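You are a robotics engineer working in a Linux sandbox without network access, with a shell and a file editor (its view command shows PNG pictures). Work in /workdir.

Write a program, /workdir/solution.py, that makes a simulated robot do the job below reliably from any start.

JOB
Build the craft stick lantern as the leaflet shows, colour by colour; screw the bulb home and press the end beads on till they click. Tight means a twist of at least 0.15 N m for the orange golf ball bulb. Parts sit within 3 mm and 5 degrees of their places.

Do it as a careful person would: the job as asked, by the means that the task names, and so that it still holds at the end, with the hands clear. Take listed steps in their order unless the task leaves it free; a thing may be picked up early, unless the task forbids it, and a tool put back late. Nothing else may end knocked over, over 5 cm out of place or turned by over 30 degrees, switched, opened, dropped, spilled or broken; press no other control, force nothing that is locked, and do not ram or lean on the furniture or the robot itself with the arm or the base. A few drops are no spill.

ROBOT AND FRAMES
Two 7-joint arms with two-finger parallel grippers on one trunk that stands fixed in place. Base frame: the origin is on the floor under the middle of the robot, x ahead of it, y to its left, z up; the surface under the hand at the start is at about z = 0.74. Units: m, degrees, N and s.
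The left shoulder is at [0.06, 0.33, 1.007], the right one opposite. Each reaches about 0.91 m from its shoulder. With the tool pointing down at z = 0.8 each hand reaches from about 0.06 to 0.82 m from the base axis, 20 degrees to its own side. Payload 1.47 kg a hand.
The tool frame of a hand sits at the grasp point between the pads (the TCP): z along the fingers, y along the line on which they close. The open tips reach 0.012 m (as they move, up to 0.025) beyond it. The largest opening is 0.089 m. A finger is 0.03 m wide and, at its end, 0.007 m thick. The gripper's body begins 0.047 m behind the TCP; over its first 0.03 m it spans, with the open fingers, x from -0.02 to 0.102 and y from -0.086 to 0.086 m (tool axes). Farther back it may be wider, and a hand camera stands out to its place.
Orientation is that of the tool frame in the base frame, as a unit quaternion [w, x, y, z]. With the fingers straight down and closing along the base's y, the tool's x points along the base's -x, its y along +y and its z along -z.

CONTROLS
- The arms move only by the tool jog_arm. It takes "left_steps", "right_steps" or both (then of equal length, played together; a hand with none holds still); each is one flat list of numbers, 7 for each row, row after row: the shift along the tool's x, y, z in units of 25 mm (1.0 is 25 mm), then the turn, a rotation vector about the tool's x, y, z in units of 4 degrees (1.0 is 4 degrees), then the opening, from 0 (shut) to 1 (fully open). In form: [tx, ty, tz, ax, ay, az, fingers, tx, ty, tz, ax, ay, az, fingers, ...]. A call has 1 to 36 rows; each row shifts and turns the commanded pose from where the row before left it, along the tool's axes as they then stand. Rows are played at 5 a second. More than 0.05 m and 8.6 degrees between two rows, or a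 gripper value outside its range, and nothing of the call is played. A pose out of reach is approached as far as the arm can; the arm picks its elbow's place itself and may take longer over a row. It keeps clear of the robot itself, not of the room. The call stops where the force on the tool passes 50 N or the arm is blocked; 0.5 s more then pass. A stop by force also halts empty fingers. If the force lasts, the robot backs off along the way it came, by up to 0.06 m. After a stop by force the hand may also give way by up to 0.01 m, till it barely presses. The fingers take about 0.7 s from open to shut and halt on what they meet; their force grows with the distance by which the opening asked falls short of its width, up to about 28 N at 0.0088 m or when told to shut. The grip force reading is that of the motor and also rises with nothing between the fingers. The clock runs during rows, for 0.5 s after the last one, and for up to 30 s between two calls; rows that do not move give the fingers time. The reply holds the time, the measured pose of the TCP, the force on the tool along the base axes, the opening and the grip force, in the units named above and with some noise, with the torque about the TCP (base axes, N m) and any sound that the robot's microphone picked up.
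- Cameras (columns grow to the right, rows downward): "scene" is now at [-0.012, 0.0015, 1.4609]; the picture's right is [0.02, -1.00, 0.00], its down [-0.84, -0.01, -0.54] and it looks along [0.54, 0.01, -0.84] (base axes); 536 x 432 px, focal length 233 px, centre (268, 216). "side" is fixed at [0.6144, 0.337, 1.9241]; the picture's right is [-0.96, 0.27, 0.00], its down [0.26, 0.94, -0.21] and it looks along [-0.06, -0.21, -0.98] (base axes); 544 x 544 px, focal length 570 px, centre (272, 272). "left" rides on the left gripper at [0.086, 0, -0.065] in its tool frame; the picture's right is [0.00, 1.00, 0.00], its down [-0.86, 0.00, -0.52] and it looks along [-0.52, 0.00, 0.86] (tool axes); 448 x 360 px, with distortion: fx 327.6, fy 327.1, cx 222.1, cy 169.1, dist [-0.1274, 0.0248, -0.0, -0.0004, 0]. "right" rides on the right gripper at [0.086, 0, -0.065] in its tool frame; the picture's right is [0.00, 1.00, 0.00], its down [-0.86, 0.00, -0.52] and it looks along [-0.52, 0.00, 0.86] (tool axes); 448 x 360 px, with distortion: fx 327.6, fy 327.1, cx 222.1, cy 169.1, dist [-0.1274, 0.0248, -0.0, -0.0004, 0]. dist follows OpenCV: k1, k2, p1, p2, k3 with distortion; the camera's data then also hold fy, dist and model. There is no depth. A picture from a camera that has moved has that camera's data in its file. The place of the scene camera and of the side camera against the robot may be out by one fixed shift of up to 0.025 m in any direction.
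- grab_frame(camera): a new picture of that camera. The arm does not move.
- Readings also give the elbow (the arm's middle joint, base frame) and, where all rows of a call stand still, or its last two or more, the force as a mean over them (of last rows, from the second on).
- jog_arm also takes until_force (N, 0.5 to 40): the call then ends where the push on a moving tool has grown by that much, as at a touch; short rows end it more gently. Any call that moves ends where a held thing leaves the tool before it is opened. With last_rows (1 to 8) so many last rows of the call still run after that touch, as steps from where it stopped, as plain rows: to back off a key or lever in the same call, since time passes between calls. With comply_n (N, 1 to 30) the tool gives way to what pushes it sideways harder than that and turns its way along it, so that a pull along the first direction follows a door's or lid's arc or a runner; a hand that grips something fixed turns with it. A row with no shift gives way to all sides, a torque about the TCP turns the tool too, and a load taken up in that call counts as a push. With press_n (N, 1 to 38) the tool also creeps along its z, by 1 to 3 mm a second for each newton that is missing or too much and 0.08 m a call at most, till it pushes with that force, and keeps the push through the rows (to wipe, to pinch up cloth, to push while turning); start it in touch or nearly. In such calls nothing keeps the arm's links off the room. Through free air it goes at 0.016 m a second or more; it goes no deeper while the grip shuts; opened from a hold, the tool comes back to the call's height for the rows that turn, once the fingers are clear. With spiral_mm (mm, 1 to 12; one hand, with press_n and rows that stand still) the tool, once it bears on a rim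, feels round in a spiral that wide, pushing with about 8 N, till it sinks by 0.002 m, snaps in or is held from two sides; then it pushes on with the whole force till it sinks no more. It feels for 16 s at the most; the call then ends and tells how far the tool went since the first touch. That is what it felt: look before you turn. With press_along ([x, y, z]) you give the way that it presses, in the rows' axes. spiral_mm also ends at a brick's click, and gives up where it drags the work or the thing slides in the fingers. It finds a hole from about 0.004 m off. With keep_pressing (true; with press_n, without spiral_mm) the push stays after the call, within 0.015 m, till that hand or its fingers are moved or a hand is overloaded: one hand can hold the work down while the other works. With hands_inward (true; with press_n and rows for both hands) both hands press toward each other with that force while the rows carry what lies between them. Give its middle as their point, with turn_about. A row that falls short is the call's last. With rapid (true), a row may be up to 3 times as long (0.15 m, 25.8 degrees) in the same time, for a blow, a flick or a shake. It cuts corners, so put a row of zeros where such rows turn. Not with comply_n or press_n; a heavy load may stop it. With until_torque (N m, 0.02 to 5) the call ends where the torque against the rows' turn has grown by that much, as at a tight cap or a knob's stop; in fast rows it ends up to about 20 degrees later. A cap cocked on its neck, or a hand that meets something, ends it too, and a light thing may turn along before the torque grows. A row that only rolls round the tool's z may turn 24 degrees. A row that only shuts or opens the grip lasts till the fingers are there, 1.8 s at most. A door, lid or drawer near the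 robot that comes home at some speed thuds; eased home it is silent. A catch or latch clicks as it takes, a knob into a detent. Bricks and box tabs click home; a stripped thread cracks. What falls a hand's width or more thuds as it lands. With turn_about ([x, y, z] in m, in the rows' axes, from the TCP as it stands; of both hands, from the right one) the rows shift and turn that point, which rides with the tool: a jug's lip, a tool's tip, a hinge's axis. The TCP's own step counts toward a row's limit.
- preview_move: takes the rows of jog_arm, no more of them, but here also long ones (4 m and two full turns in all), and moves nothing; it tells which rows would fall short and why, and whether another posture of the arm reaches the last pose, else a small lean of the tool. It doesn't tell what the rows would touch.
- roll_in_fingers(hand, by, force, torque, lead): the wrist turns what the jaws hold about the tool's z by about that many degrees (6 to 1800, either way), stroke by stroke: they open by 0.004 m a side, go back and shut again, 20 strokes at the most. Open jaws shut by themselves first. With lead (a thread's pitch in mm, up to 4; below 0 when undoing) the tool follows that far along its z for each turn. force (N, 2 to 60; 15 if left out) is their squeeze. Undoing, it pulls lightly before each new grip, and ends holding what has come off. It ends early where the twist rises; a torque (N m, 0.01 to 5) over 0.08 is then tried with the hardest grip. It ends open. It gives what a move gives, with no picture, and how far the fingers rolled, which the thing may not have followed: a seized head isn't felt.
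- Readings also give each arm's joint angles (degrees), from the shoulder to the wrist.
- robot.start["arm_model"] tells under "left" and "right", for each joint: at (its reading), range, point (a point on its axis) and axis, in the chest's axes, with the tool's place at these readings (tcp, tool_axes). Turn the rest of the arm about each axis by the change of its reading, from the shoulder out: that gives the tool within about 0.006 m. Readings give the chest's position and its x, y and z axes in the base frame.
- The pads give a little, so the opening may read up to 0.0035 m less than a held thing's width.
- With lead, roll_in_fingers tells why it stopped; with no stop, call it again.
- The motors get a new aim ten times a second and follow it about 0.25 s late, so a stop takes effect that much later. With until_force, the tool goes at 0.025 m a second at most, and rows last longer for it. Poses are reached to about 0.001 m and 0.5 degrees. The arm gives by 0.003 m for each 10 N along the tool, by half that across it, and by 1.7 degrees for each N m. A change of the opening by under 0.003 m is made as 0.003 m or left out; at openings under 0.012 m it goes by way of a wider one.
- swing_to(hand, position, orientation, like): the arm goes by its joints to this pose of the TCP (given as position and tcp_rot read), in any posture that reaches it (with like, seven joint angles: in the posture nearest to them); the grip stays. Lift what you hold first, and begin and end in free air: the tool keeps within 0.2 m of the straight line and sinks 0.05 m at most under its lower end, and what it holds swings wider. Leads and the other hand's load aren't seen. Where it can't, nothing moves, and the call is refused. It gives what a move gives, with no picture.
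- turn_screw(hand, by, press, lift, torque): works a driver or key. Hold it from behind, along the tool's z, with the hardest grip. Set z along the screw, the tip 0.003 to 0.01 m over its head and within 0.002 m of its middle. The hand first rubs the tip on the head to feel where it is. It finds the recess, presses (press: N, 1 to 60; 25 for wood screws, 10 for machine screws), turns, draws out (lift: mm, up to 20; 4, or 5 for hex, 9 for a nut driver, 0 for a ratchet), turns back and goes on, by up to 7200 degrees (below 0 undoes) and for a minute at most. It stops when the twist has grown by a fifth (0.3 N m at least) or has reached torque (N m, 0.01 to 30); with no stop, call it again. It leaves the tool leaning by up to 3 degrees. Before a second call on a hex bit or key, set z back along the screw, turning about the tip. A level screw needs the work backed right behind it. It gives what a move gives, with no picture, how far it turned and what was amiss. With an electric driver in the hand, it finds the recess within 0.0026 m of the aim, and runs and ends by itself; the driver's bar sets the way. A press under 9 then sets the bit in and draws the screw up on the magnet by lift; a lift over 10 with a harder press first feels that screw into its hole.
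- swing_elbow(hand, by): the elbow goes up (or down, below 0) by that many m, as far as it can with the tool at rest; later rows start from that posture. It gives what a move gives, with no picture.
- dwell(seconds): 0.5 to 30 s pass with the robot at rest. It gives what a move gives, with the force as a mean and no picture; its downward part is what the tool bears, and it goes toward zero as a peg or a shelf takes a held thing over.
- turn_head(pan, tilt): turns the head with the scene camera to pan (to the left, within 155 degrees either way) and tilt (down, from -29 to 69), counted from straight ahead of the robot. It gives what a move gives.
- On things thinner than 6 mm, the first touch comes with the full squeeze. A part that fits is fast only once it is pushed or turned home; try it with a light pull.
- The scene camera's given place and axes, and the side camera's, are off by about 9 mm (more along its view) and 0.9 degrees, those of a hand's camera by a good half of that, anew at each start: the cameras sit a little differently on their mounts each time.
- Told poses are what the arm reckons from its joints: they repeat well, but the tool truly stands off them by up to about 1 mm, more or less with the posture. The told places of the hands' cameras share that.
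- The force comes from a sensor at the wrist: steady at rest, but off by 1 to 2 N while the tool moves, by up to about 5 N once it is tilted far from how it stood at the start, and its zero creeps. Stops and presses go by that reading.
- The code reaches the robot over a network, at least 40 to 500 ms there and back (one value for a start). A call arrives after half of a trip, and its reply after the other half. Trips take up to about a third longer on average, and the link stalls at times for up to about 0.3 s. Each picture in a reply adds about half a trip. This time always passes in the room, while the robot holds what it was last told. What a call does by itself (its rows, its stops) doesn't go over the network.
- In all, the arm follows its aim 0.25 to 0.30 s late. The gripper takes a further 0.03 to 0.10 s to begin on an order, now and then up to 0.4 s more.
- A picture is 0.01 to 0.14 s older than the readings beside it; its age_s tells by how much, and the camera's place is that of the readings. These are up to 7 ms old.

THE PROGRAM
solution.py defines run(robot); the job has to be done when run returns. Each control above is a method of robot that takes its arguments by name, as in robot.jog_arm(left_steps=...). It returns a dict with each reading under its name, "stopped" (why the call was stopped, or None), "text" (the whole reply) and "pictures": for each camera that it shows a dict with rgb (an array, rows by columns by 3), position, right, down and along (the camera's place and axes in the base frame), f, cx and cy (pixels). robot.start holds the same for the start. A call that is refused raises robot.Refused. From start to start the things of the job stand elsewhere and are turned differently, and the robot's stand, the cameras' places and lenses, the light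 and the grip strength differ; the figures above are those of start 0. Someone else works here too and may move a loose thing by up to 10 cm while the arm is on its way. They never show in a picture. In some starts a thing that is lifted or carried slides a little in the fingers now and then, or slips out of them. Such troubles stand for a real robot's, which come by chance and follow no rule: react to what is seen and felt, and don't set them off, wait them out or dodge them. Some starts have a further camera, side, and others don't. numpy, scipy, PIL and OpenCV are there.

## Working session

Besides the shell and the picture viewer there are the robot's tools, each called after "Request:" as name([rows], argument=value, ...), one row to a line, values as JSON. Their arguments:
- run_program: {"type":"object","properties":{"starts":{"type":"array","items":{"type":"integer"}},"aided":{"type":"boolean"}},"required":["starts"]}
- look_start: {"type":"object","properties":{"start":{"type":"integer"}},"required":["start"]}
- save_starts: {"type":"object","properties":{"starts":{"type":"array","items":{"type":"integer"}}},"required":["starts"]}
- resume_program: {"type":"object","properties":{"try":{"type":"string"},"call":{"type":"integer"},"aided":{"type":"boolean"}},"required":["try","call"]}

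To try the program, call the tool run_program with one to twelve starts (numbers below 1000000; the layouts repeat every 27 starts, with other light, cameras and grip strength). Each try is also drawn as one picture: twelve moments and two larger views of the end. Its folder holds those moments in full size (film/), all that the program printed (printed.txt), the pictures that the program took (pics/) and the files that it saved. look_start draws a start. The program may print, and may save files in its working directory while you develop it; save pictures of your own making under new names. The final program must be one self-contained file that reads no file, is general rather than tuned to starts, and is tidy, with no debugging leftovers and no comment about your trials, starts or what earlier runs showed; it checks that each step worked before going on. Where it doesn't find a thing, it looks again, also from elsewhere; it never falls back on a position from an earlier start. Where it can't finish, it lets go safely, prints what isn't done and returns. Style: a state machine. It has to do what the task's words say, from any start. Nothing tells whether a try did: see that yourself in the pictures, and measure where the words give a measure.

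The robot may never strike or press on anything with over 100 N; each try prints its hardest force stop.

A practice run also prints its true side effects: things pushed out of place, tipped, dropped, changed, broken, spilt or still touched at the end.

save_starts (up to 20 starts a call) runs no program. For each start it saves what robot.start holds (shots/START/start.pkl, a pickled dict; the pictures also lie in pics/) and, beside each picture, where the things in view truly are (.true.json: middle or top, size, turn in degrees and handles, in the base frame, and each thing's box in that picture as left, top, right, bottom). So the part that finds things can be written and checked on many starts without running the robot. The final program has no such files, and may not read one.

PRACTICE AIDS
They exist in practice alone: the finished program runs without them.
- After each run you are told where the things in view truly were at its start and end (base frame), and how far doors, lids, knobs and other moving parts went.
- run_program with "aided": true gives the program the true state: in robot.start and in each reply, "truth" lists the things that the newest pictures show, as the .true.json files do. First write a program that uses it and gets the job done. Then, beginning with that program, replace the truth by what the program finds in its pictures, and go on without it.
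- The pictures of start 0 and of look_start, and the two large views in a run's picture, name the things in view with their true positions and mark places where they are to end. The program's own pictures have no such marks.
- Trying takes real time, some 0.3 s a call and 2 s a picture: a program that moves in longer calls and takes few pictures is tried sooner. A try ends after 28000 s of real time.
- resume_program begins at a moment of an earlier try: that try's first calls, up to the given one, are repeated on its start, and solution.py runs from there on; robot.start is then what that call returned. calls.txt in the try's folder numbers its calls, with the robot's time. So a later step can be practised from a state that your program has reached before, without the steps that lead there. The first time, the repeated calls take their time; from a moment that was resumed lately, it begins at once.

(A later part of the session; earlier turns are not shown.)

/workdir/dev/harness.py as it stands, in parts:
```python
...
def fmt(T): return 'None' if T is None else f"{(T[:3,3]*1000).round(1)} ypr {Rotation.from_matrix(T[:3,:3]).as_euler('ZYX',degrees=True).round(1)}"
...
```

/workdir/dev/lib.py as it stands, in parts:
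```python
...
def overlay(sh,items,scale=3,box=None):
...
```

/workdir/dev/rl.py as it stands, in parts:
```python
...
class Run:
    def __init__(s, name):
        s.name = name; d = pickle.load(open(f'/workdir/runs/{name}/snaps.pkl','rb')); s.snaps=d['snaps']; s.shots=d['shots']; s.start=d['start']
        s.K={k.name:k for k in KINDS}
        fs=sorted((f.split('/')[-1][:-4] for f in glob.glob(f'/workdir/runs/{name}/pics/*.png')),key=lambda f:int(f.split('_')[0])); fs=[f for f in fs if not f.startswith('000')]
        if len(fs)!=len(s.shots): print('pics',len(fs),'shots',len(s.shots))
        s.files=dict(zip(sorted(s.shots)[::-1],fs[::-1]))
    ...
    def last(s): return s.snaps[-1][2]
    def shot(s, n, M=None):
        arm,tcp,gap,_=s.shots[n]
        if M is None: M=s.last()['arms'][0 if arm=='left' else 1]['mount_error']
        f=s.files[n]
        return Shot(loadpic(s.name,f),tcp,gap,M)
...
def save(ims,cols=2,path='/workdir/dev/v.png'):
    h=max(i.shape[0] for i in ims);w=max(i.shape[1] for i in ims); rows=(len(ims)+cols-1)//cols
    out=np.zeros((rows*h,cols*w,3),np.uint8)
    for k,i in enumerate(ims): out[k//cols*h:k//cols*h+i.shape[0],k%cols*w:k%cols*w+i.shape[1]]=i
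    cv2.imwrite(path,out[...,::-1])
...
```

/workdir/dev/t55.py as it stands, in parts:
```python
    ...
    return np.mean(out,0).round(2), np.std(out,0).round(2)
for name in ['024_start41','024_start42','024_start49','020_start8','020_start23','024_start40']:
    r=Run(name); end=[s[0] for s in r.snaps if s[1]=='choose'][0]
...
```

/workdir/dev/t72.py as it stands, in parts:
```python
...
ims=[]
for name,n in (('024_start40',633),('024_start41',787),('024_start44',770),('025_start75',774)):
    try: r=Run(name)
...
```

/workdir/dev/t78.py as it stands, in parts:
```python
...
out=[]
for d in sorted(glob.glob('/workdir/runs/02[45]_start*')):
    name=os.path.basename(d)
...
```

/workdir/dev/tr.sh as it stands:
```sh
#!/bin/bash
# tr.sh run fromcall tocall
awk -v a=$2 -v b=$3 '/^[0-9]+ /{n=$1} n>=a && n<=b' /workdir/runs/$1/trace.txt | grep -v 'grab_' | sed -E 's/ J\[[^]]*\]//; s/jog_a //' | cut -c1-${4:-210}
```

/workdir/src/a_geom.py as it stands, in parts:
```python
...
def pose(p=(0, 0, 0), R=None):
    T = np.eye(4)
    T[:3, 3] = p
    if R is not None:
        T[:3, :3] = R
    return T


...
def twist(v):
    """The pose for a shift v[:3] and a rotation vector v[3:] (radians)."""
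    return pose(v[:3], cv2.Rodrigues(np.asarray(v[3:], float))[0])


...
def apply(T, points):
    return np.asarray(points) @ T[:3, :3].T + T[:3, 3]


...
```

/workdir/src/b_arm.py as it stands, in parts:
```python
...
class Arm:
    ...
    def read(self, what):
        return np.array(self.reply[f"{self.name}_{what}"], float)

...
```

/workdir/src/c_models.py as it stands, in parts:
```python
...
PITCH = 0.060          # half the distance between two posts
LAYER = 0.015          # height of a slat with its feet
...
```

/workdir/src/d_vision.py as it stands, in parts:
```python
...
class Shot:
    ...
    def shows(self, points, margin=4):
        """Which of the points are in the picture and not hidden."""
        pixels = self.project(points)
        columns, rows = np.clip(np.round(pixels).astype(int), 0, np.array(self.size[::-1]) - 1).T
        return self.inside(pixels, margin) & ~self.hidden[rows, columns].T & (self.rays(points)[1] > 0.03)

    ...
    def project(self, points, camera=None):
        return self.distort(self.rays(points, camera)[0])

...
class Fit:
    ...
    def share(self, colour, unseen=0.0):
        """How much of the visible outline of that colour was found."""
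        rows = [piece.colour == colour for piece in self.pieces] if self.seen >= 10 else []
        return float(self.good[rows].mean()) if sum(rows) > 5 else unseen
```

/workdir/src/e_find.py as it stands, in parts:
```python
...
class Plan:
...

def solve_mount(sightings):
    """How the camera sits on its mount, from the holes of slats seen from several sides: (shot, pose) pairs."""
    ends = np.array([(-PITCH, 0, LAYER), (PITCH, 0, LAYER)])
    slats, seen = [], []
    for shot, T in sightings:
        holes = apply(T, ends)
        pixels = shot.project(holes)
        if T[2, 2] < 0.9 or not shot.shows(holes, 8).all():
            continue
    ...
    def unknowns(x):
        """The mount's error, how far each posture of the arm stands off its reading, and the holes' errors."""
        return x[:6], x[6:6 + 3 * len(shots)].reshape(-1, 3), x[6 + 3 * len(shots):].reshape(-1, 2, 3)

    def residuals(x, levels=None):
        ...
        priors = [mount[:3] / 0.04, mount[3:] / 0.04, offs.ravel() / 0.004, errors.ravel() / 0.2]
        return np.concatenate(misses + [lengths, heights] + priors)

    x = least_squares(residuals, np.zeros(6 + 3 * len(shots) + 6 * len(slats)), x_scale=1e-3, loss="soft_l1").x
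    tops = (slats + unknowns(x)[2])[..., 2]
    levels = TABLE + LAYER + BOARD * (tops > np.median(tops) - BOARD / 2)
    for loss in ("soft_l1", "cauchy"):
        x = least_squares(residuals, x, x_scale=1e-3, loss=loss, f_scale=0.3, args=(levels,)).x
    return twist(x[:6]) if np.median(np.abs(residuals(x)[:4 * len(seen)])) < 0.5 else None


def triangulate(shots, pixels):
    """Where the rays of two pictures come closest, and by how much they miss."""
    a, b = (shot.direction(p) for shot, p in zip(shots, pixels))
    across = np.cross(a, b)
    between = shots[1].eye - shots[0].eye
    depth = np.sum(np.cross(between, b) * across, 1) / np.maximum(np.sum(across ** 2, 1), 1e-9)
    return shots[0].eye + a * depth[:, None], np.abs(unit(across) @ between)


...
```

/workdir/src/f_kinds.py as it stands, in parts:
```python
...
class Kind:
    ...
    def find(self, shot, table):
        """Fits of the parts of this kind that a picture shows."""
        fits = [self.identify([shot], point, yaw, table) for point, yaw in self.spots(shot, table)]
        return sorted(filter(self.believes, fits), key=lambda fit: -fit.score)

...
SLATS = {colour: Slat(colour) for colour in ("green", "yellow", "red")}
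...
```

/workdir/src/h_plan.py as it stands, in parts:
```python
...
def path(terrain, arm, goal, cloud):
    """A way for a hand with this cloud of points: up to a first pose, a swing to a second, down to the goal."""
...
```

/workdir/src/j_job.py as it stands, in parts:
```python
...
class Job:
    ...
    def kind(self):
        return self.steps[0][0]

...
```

```bash
cd /workdir/dev; cat t58.py | head -50; ./tr.sh 025_start61 1 50 150 | grep -v "=1 t="
```

```text
from rl import *
def ba(sightings, free, x0):
    ends = np.array([(-PITCH, 0, LAYER), (PITCH, 0, LAYER)])
    slats, seen = [], []
    for shot, T in sightings:
        holes = apply(T, ends); pixels = shot.project(holes)
        if T[2, 2] < 0.9 or not shot.shows(holes, 8).all(): continue
        same = [k for k, slat in enumerate(slats) if norm((slat - holes).mean(0)[:2]) < 0.02]
        if not same: slats.append(holes)
        k = same[0] if same else len(slats) - 1
        seen.append((shot, k, pixels if np.dot(slats[k][1] - slats[k][0], T[:3, 0]) > 0 else pixels[::-1]))
    def residuals(x):
        points = np.array(slats) + x[10:].reshape(-1, 2, 3); error = MOUNT @ twist(x[:6]); out=[]
        for shot,k,pixels in seen:
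            s=copy(shot); s.focal=shot.focal*(1+x[6]); s.centre=shot.centre+x[7:9]*300; s.dist=shot.dist+(x[9],0,0,0,0)
            out.append((s.project(points[k], shot.tool @ error) - pixels).ravel())
        lengths = (norm(points[:, 0] - points[:, 1]) - 2 * PITCH) / 0.0005
        return np.concatenate(out + [lengths, x[:3] / 0.04, x[3:6] / 0.06, x[6:10]/np.where(free,1,1e-6), x[10:] / 0.2])
    r=least_squares(residuals, np.zeros(10 + 6 * len(slats)), x_scale=1e-3, loss="soft_l1",f_scale=0.3); x=r.x
    tops = np.array(slats)[..., 2] + x[10:].reshape(-1, 2, 3)[..., 2]
    return f"{fmt(twist(x[:6]))} f {x[6]*100:.2f}% c {(x[7:9]*300).round(1)} k {x[9]:.3f} rms {np.sqrt(np.mean(r.fun[:4*len(seen)]**2)):.2f} top {np.median(tops)*1000:.1f}"
for name in sys.argv[1:]:
    r=Run(name); end=[s[0] for s in r.snaps if s[1]=='choose'][0]
    ns=[n for n in sorted(r.shots) if n<=end]
    for arm in ('left','right'):
        k=[n for n in ns if r.shots[n][0]==arm]; k=k[-4:] if arm=='left' else k[1:5]; sight=[]
        for n in k:
            sh=r.shot(n); sight+=[(sh,f.pose) for kind in SLATS.values() for f in kind.find(sh,0.74) if f.share('hole')>0.6]
        print(name,arm,sh.focal,sh.dist[:2])
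        for free in ([0,0,0,0],[1,0,0,0],[1,0,0,1],[1,1,1,1]): print('   ',ba(sight,np.array(free),None))
1 swing  t=2.4 l p[0.4887, 0.2255, 1.1646] z[ 0.21 -0.06 -0.98] F[0.4, -0.3, 0.0] T[0.04, 0.06, 0.0] g 0.0888
2 swing  t=4.8 l p[0.4397, 0.3503, 1.2998] z[ 0.42  0.   -0.91] F[0.3, -0.5, -0.6] T[0.07, 0.01, 0.04] g 0.0888
3 swing  t=7.2 r p[0.4263, -0.3053, 1.2071] z[ 0.24  0.07 -0.97] F[-0.1, 0.2, -0.6] T[-0.03, -0.05, -0.01] g 0.0888
4 swing  t=9.4 r p[0.44, -0.3499, 1.3003] z[ 0.42 -0.   -0.91] F[0.0, -0.1, -0.4] T[0.01, -0.02, 0.01] g 0.0888
5 swing  t=12.0 r p[0.5124, -0.0095, 1.1117] z[ 0.43  0.2  -0.88] F[-0.1, -0.2, -0.4] T[0.03, -0.04, 0.01] g 0.0888
8 swing  t=17.3 r p[0.5426, -0.4395, 1.1082] z[ 0.51 -0.   -0.86] F[-0.7, 0.0, -0.6] T[-0.01, -0.13, 0.0] g 0.0888
11 swing  t=21.4 r p[0.5641, -0.4405, 0.9712] z[ 0.71  0.01 -0.71] F[-0.1, 0.5, -0.7] T[-0.05, -0.09, -0.04] g 0.0888
14 swing  t=25.0 r p[0.6013, -0.3713, 0.9397] z[ 0.  0. -1.] F[-0.1, 0.4, -0.2] T[-0.07, -0.02, 0.0] g 0.0888
17 swing  t=29.1 r p[0.6057, -0.4391, 0.9403] z[ 0.  0. -1.] F[0.0, 0.3, -0.4] T[-0.04, 0.01, 0.01] g 0.0888
18 swing  t=31.6 r p[0.6014, -0.5095, 0.9402] z[ 0.  0. -1.] F[-0.1, 0.6, -0.6] T[-0.1, -0.02, 0.0] g 0.0888
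21 swing  t=47.6 r p[0.6178, -0.3901, 1.1362] z[ 0.94  0.   -0.34] F[0.3, 0.6, -0.5] T[-0.02, -0.04, -0.05] g 0.0888
24 right=3 t=50.2 r p[0.6178, -0.4496, 1.1359] z[ 0.94  0.   -0.34] F[-0.1, 0.5, -1.3] T[-0.02, -0.18, -0.05] g 0.0888
27 swing  t=54.2 r p[0.4806, -0.1402, 1.0094] z[ 0.51  0.   -0.86] F[0.1, 1.0, -0.5] T[-0.11, -0.02, -0.06] g 0.0888
30 swing  t=57.0 r p[0.5171, -0.1708, 1.012] z[ 0.28  0.01 -0.96] F[-0.1, 0.2, 0.3] T[-0.02, -0.01, 0.0] g 0.0888
33 swing  t=61.5 r p[0.7, -0.1524, 1.0478] z[ 0.61  0.28 -0.74] F[0.2, 0.2, -0.1] T[-0.02, 0.03, 0.01] g 0.0888
36 swing  t=66.1 r p[0.4407, -0.3492, 1.2999] z[ 0.43 -0.   -0.9 ] F[-0.2, 0.3, -0.3] T[-0.04, -0.04, -0.01] g 0.0888
37 swing  t=68.2 l p[0.5404, 0.1644, 1.1113] z[ 0.51  0.   -0.86] F[0.6, -0.7, -0.1] T[0.08, 0.04, 0.05] g 0.0888
40 swing  t=71.7 l p[0.5637, 0.1647, 0.9752] z[ 0.71  0.   -0.71] F[0.0, -0.3, -0.8] T[0.05, -0.1, 0.05] g 0.0888
43 swing  t=75.7 l p[0.5998, 0.2338, 0.943] z[-0.  0. -1.] F[0.1, 0.1, 0.1] T[-0.02, 0.01, 0.01] g 0.0888
46 swing  t=80.0 l p[0.6051, 0.1659, 0.9438] z[-0. -0. -1.] F[0.1, 0.3, -0.2] T[-0.04, 0.01, 0.01] g 0.0888
47 swing  t=82.6 l p[0.6002, 0.095, 0.944] z[ 0. -0. -1.] F[-0.1, 0.2, -0.2] T[-0.03, -0.01, 0.0] g 0.0888
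  pickplan [ 0.73  -0.058  0.763] 1.2 right True [-0.02  0.35 -0.94]
  pickplan [ 0.73  -0.058  0.763] 1.3 right True [-0.02  0.35 -0.94]
  base [ 520.1 -135.5  741.8] ypr [ 7.6 -0.1 -0.1] ['[1.9 4.9 8.8] ypr [ 0.4 -0.3 -0.3]', '[-5.5  0.4 -7.3] ypr [-0.   0.4  0.4]'] [('bul', 0.2), ('ye
== choose bulb call 49 t 83.5 tries 0
== inspect bulb call 49 t 83.5 tries 0
50 swing  t=116.7 l p[0.4403, 0.3498, 1.2998] z[ 0.42  0.   -0.91] F[0.1, -0.2, -0.3] T[0.02, -0.01, 0.02] g 0.0888
```

```bash
cd /workdir/dev; cat > t83.py <<'E'
from rl import *
import inspect
src=open('/workdir/src/e_find.py').read(); i=src.index('def solve_mount'); j=src.index('def triangulate')
exec(src[i:j].replace('def solve_mount','def dbg').replace('    return twist(x[:6]) if','    print("   offs",(unknowns(x)[1]*1000).round(1).tolist(),"tops",((slats+unknowns(x)[2])[...,2]*1000).round(1).tolist(),"res",np.abs(residuals(x)[:4*len(seen)]).reshape(-1,4).max(1).round(1).tolist(),[(shots.index(s),k) for s,k,_ in seen])\n    return twist(x[:6]) if'))
ims=[]
for name,arm in (('025_start61','right'),('024_start41','left'),('024_start49','left')):
    r=Run(name); end=[s[0] for s in r.snaps if s[1]=='choose'][0]
    ns=[n for n in sorted(r.shots) if n<=end]
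    k=[n for n in ns if r.shots[n][0]==arm]; k=k[-4:] if arm=='left' else k[1:5]; sight=[]
    for n in k:
        sh=r.shot(n); fs=[(kind,f) for kind in SLATS.values() for f in kind.find(sh,0.74) if f.share('hole')>0.6]; sight+=[(sh,f.pose) for kind,f in fs]
        ims.append(overlay(sh,[(kind.model,f.pose) for kind,f in fs],1))
    print(name,k,fmt(dbg(sight)))
save(ims,4)
E
python t83.py
```

```text
   offs [[0.0, 0.5, 0.8], [-1.8, -2.8, -0.3], [0.3, 0.1, -1.7], [0.3, -0.2, -0.0]] tops [[763.0, 763.0], [763.0, 762.9], [763.0, 763.0], [763.1, 763.0]] res [0.1, 0.2, 0.1, 0.1, 0.1, 0.1, 0.2, 0.1, 0.2, 0.1, 0.1, 0.1, 0.0] [(0, 0), (0, 1), (0, 2), (0, 3), (1, 1), (1, 2), (1, 3), (2, 1), (2, 3), (3, 0), (3, 1), (3, 2), (3, 3)]
025_start61 [10, 13, 16, 20] [-5.3  0.3 -7.3] ypr [-0.    0.37  0.37]
   offs [[-0.5, 0.6, -0.0], [0.7, -1.1, -0.1], [-0.1, 0.1, -0.2], [-0.0, 0.0, 0.5]] tops [[762.9, 763.0], [763.0, 763.0], [763.1, 763.1], [755.2, 762.9], [762.8, 762.9], [763.1, 763.1], [763.0, 763.0]] res [0.0, 0.1, 0.1, 0.4, 0.2, 0.3, 0.1, 0.2, 0.2, 0.4, 0.2, 0.1, 0.3, 0.2, 0.2, 0.1, 0.3, 0.8, 0.2, 0.1, 0.1, 0.1, 0.1, 0.1, 0.0, 0.1] [(0, 0), (0, 1), (0, 2), (0, 3), (0, 4), (0, 5), (0, 6), (1, 0), (1, 1), (1, 3), (1, 4), (1, 2), (1, 5), (1, 6), (2, 0), (2, 1), (2, 4), (2, 2), (2, 6), (2, 5), (3, 1), (3, 0), (3, 2), (3, 4), (3, 5), (3, 6)]
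024_start41 [40, 43, 47, 51] [-0.1 -0.5 -0.2] ypr [-0.28  0.33 -0.12]
   offs [[-0.2, -0.3, 0.9], [0.1, 0.7, -0.2], [0.2, -0.2, -0.2], [-0.1, -0.1, -0.3]] tops [[763.0, 763.1], [763.0, 763.0], [762.9, 763.0], [763.0, 763.1], [763.0, 763.1], [762.9, 763.0], [762.9, 763.0]] res [0.1, 0.1, 0.3, 0.4, 0.2, 0.3, 0.1, 0.2, 0.1, 0.3, 0.1, 0.2, 0.1, 0.1, 0.5, 0.2, 0.1, 0.4, 0.1, 0.1, 0.1, 0.1, 0.2, 0.1, 0.1, 0.2] [(0, 0), (0, 1), (0, 2), (0, 3), (0, 4), (0, 5), (0, 6), (1, 0), (1, 1), (1, 2), (1, 4), (1, 5), (1, 6), (2, 0), (2, 1), (2, 2), (2, 3), (2, 4), (2, 6), (2, 5), (3, 1), (3, 0), (3, 2), (3, 3), (3, 5), (3, 6)]
024_start49 [41, 44, 48, 52] [-3.5 -3.4 10.7] ypr [-0.26 -0.23  0.08]
```

View /workdir/dev/v.png

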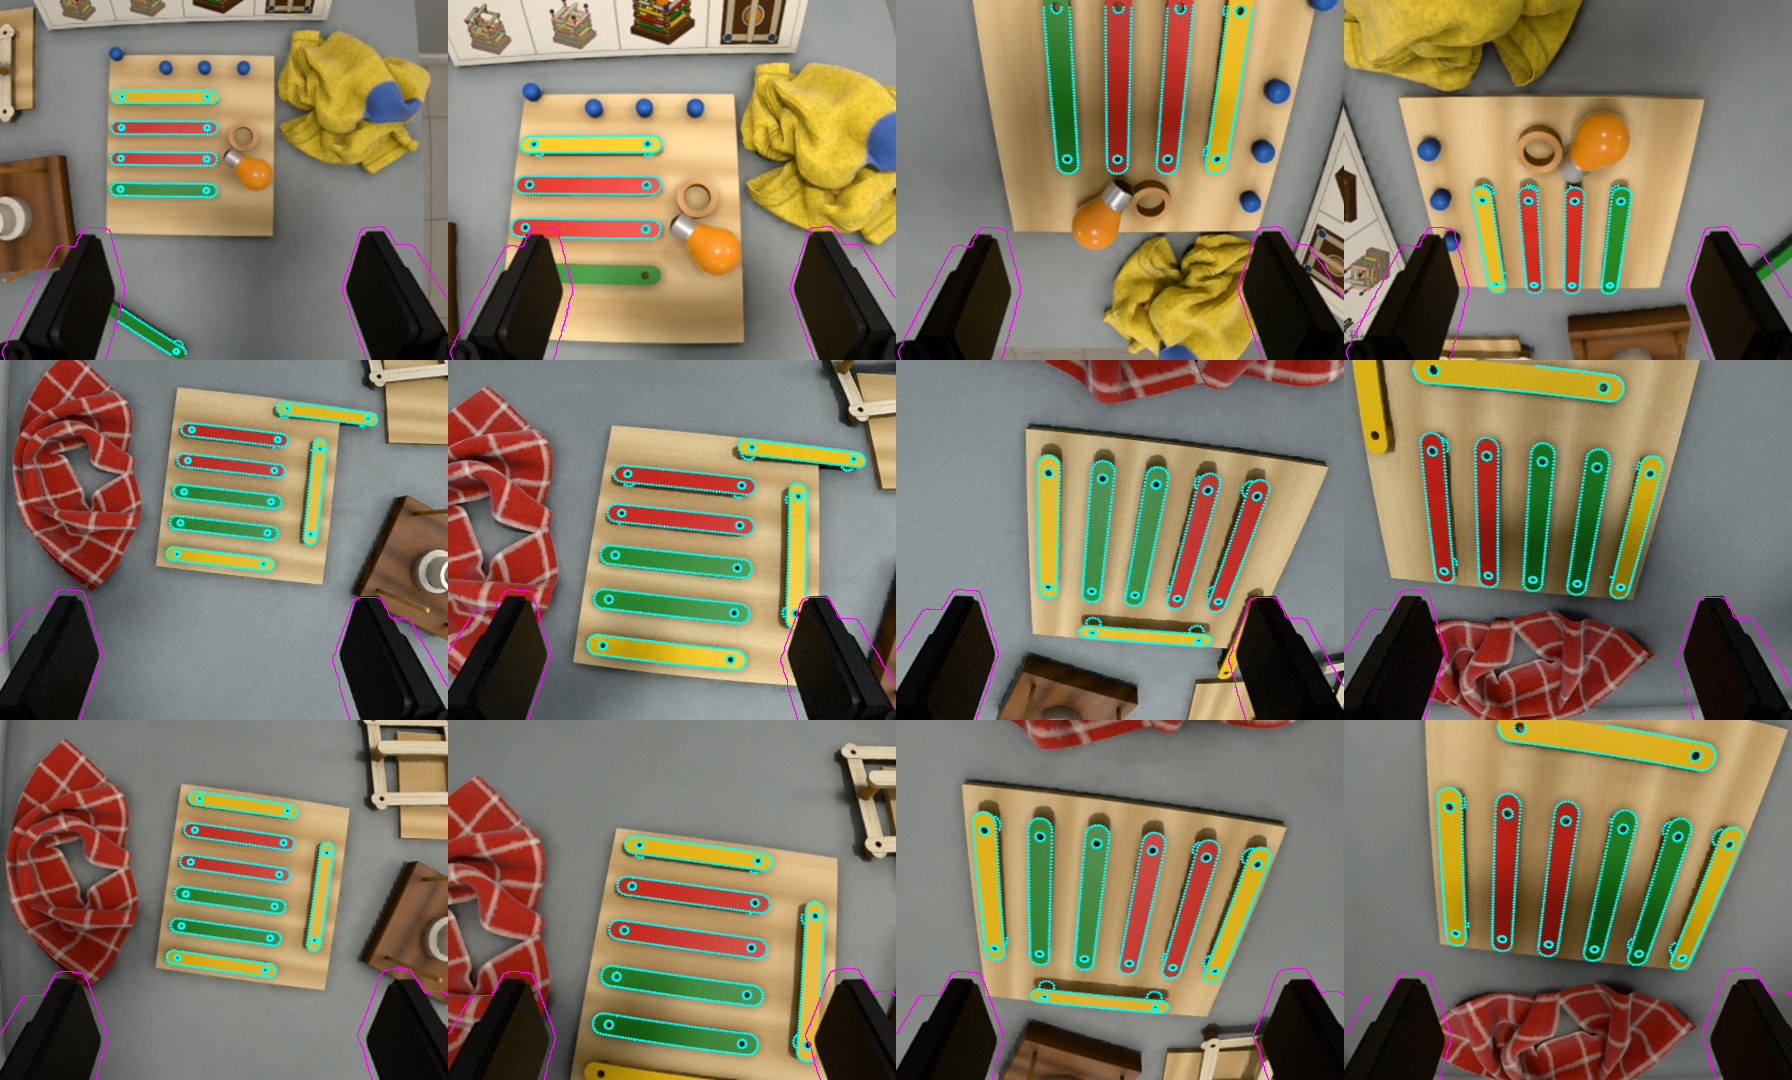

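```bash
cd /workdir/dev; ./tr.sh 025_start61 8 20 120; cat > t84.py <<'E'
# collect slat sightings (hole pixels) for all pictures before the frame step
from rl import *
import os
ends = np.array([(-PITCH, 0, LAYER), (PITCH, 0, LAYER)])
def light(sh):
    s=copy(sh); s.rgb=s.smooth=s.colours=s.hidden=None; return s
names=[os.path.basename(d) for d in sorted(glob.glob('/workdir/runs/02[45]_start*')) if os.path.exists(d+'/snaps.pkl')]
for name in names[int(sys.argv[1])::2]:
    r=Run(name); out=[]
    for n in sorted(r.shots):
        st=[s for s in r.snaps if s[0]<n][-1]
        if st[1] not in('survey','inspect') or len(st[2]['built'])>9: continue
        sh=r.shot(n); seen=[]
        for kind in SLATS.values():
            for f in kind.find(sh,0.74):
                holes=apply(f.pose,ends)
                if f.share('hole')>0.6 and f.pose[2,2]>0.9 and sh.shows(holes,8).all(): seen.append((holes,sh.project(holes)))
        out.append((n,st[1],r.shots[n][0],vars(light(sh)),seen))
    pickle.dump((out,[a['mount_error'] for a in r.last()['arms']]),open(f'sight_{name}.pkl','wb'))
E
(time python t84.py 0) 2>&1 | tail -3 & (time python t84.py 1) 2>&1 | tail -3; wait; ls sight_*
```

```text
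8 swing  t=17.3 r p[0.5426, -0.4395, 1.1082] z[ 0.51 -0.   -0.86] F[-0.7, 0.0, -0.6] T[-0.01, -0.13, 0.0] g 0.0888
9 right=1 t=19.1 r p[0.5414, -0.4404, 1.1079] z[ 0.51 -0.   -0.86] F[-0.3, 0.3, -0.4] T[-0.04, -0.07, -0.02] g 0.0888
11 swing  t=21.4 r p[0.5641, -0.4405, 0.9712] z[ 0.71  0.01 -0.71] F[-0.1, 0.5, -0.7] T[-0.05, -0.09, -0.04] g 0.0888
12 right=1 t=22.3 r p[0.5647, -0.4404, 0.9708] z[ 0.71 -0.   -0.71] F[0.1, 0.2, -0.7] T[-0.03, -0.06, -0.01] g 0.0888
14 swing  t=25.0 r p[0.6013, -0.3713, 0.9397] z[ 0.  0. -1.] F[-0.1, 0.4, -0.2] T[-0.07, -0.02, 0.0] g 0.0888
15 right=1 t=26.0 r p[0.6014, -0.371, 0.9397] z[ 0.  0. -1.] F[-0.3, 0.2, -0.2] T[-0.04, -0.03, 0.0] g 0.0888
17 swing  t=29.1 r p[0.6057, -0.4391, 0.9403] z[ 0.  0. -1.] F[0.0, 0.3, -0.4] T[-0.04, 0.01, 0.01] g 0.0888
18 swing  t=31.6 r p[0.6014, -0.5095, 0.9402] z[ 0.  0. -1.] F[-0.1, 0.6, -0.6] T[-0.1, -0.02, 0.0] g 0.0888
19 right=1 t=32.6 r p[0.6013, -0.5093, 0.9401] z[ 0.  0. -1.] F[-0.2, 0.4, -0.4] T[-0.07, -0.03, 0.0] g 0.0888
real	4m52.043s
user	4m49.255s
sys	0m0.380s
real	5m36.394s
user	5m33.595s
sys	0m0.355s
sight_024_start37.pkl
sight_024_start40.pkl
sight_024_start41.pkl
sight_024_start42.pkl
sight_024_start44.pkl
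sight_024_start45.pkl
sight_024_start49.pkl
sight_025_start54.pkl
sight_025_start56.pkl
sight_025_start59.pkl
sight_025_start61.pkl
sight_025_start66.pkl
sight_025_start70.pkl
sight_025_start73.pkl
sight_025_start74.pkl
sight_025_start75.pkl
sight_025_start78.pkl
```

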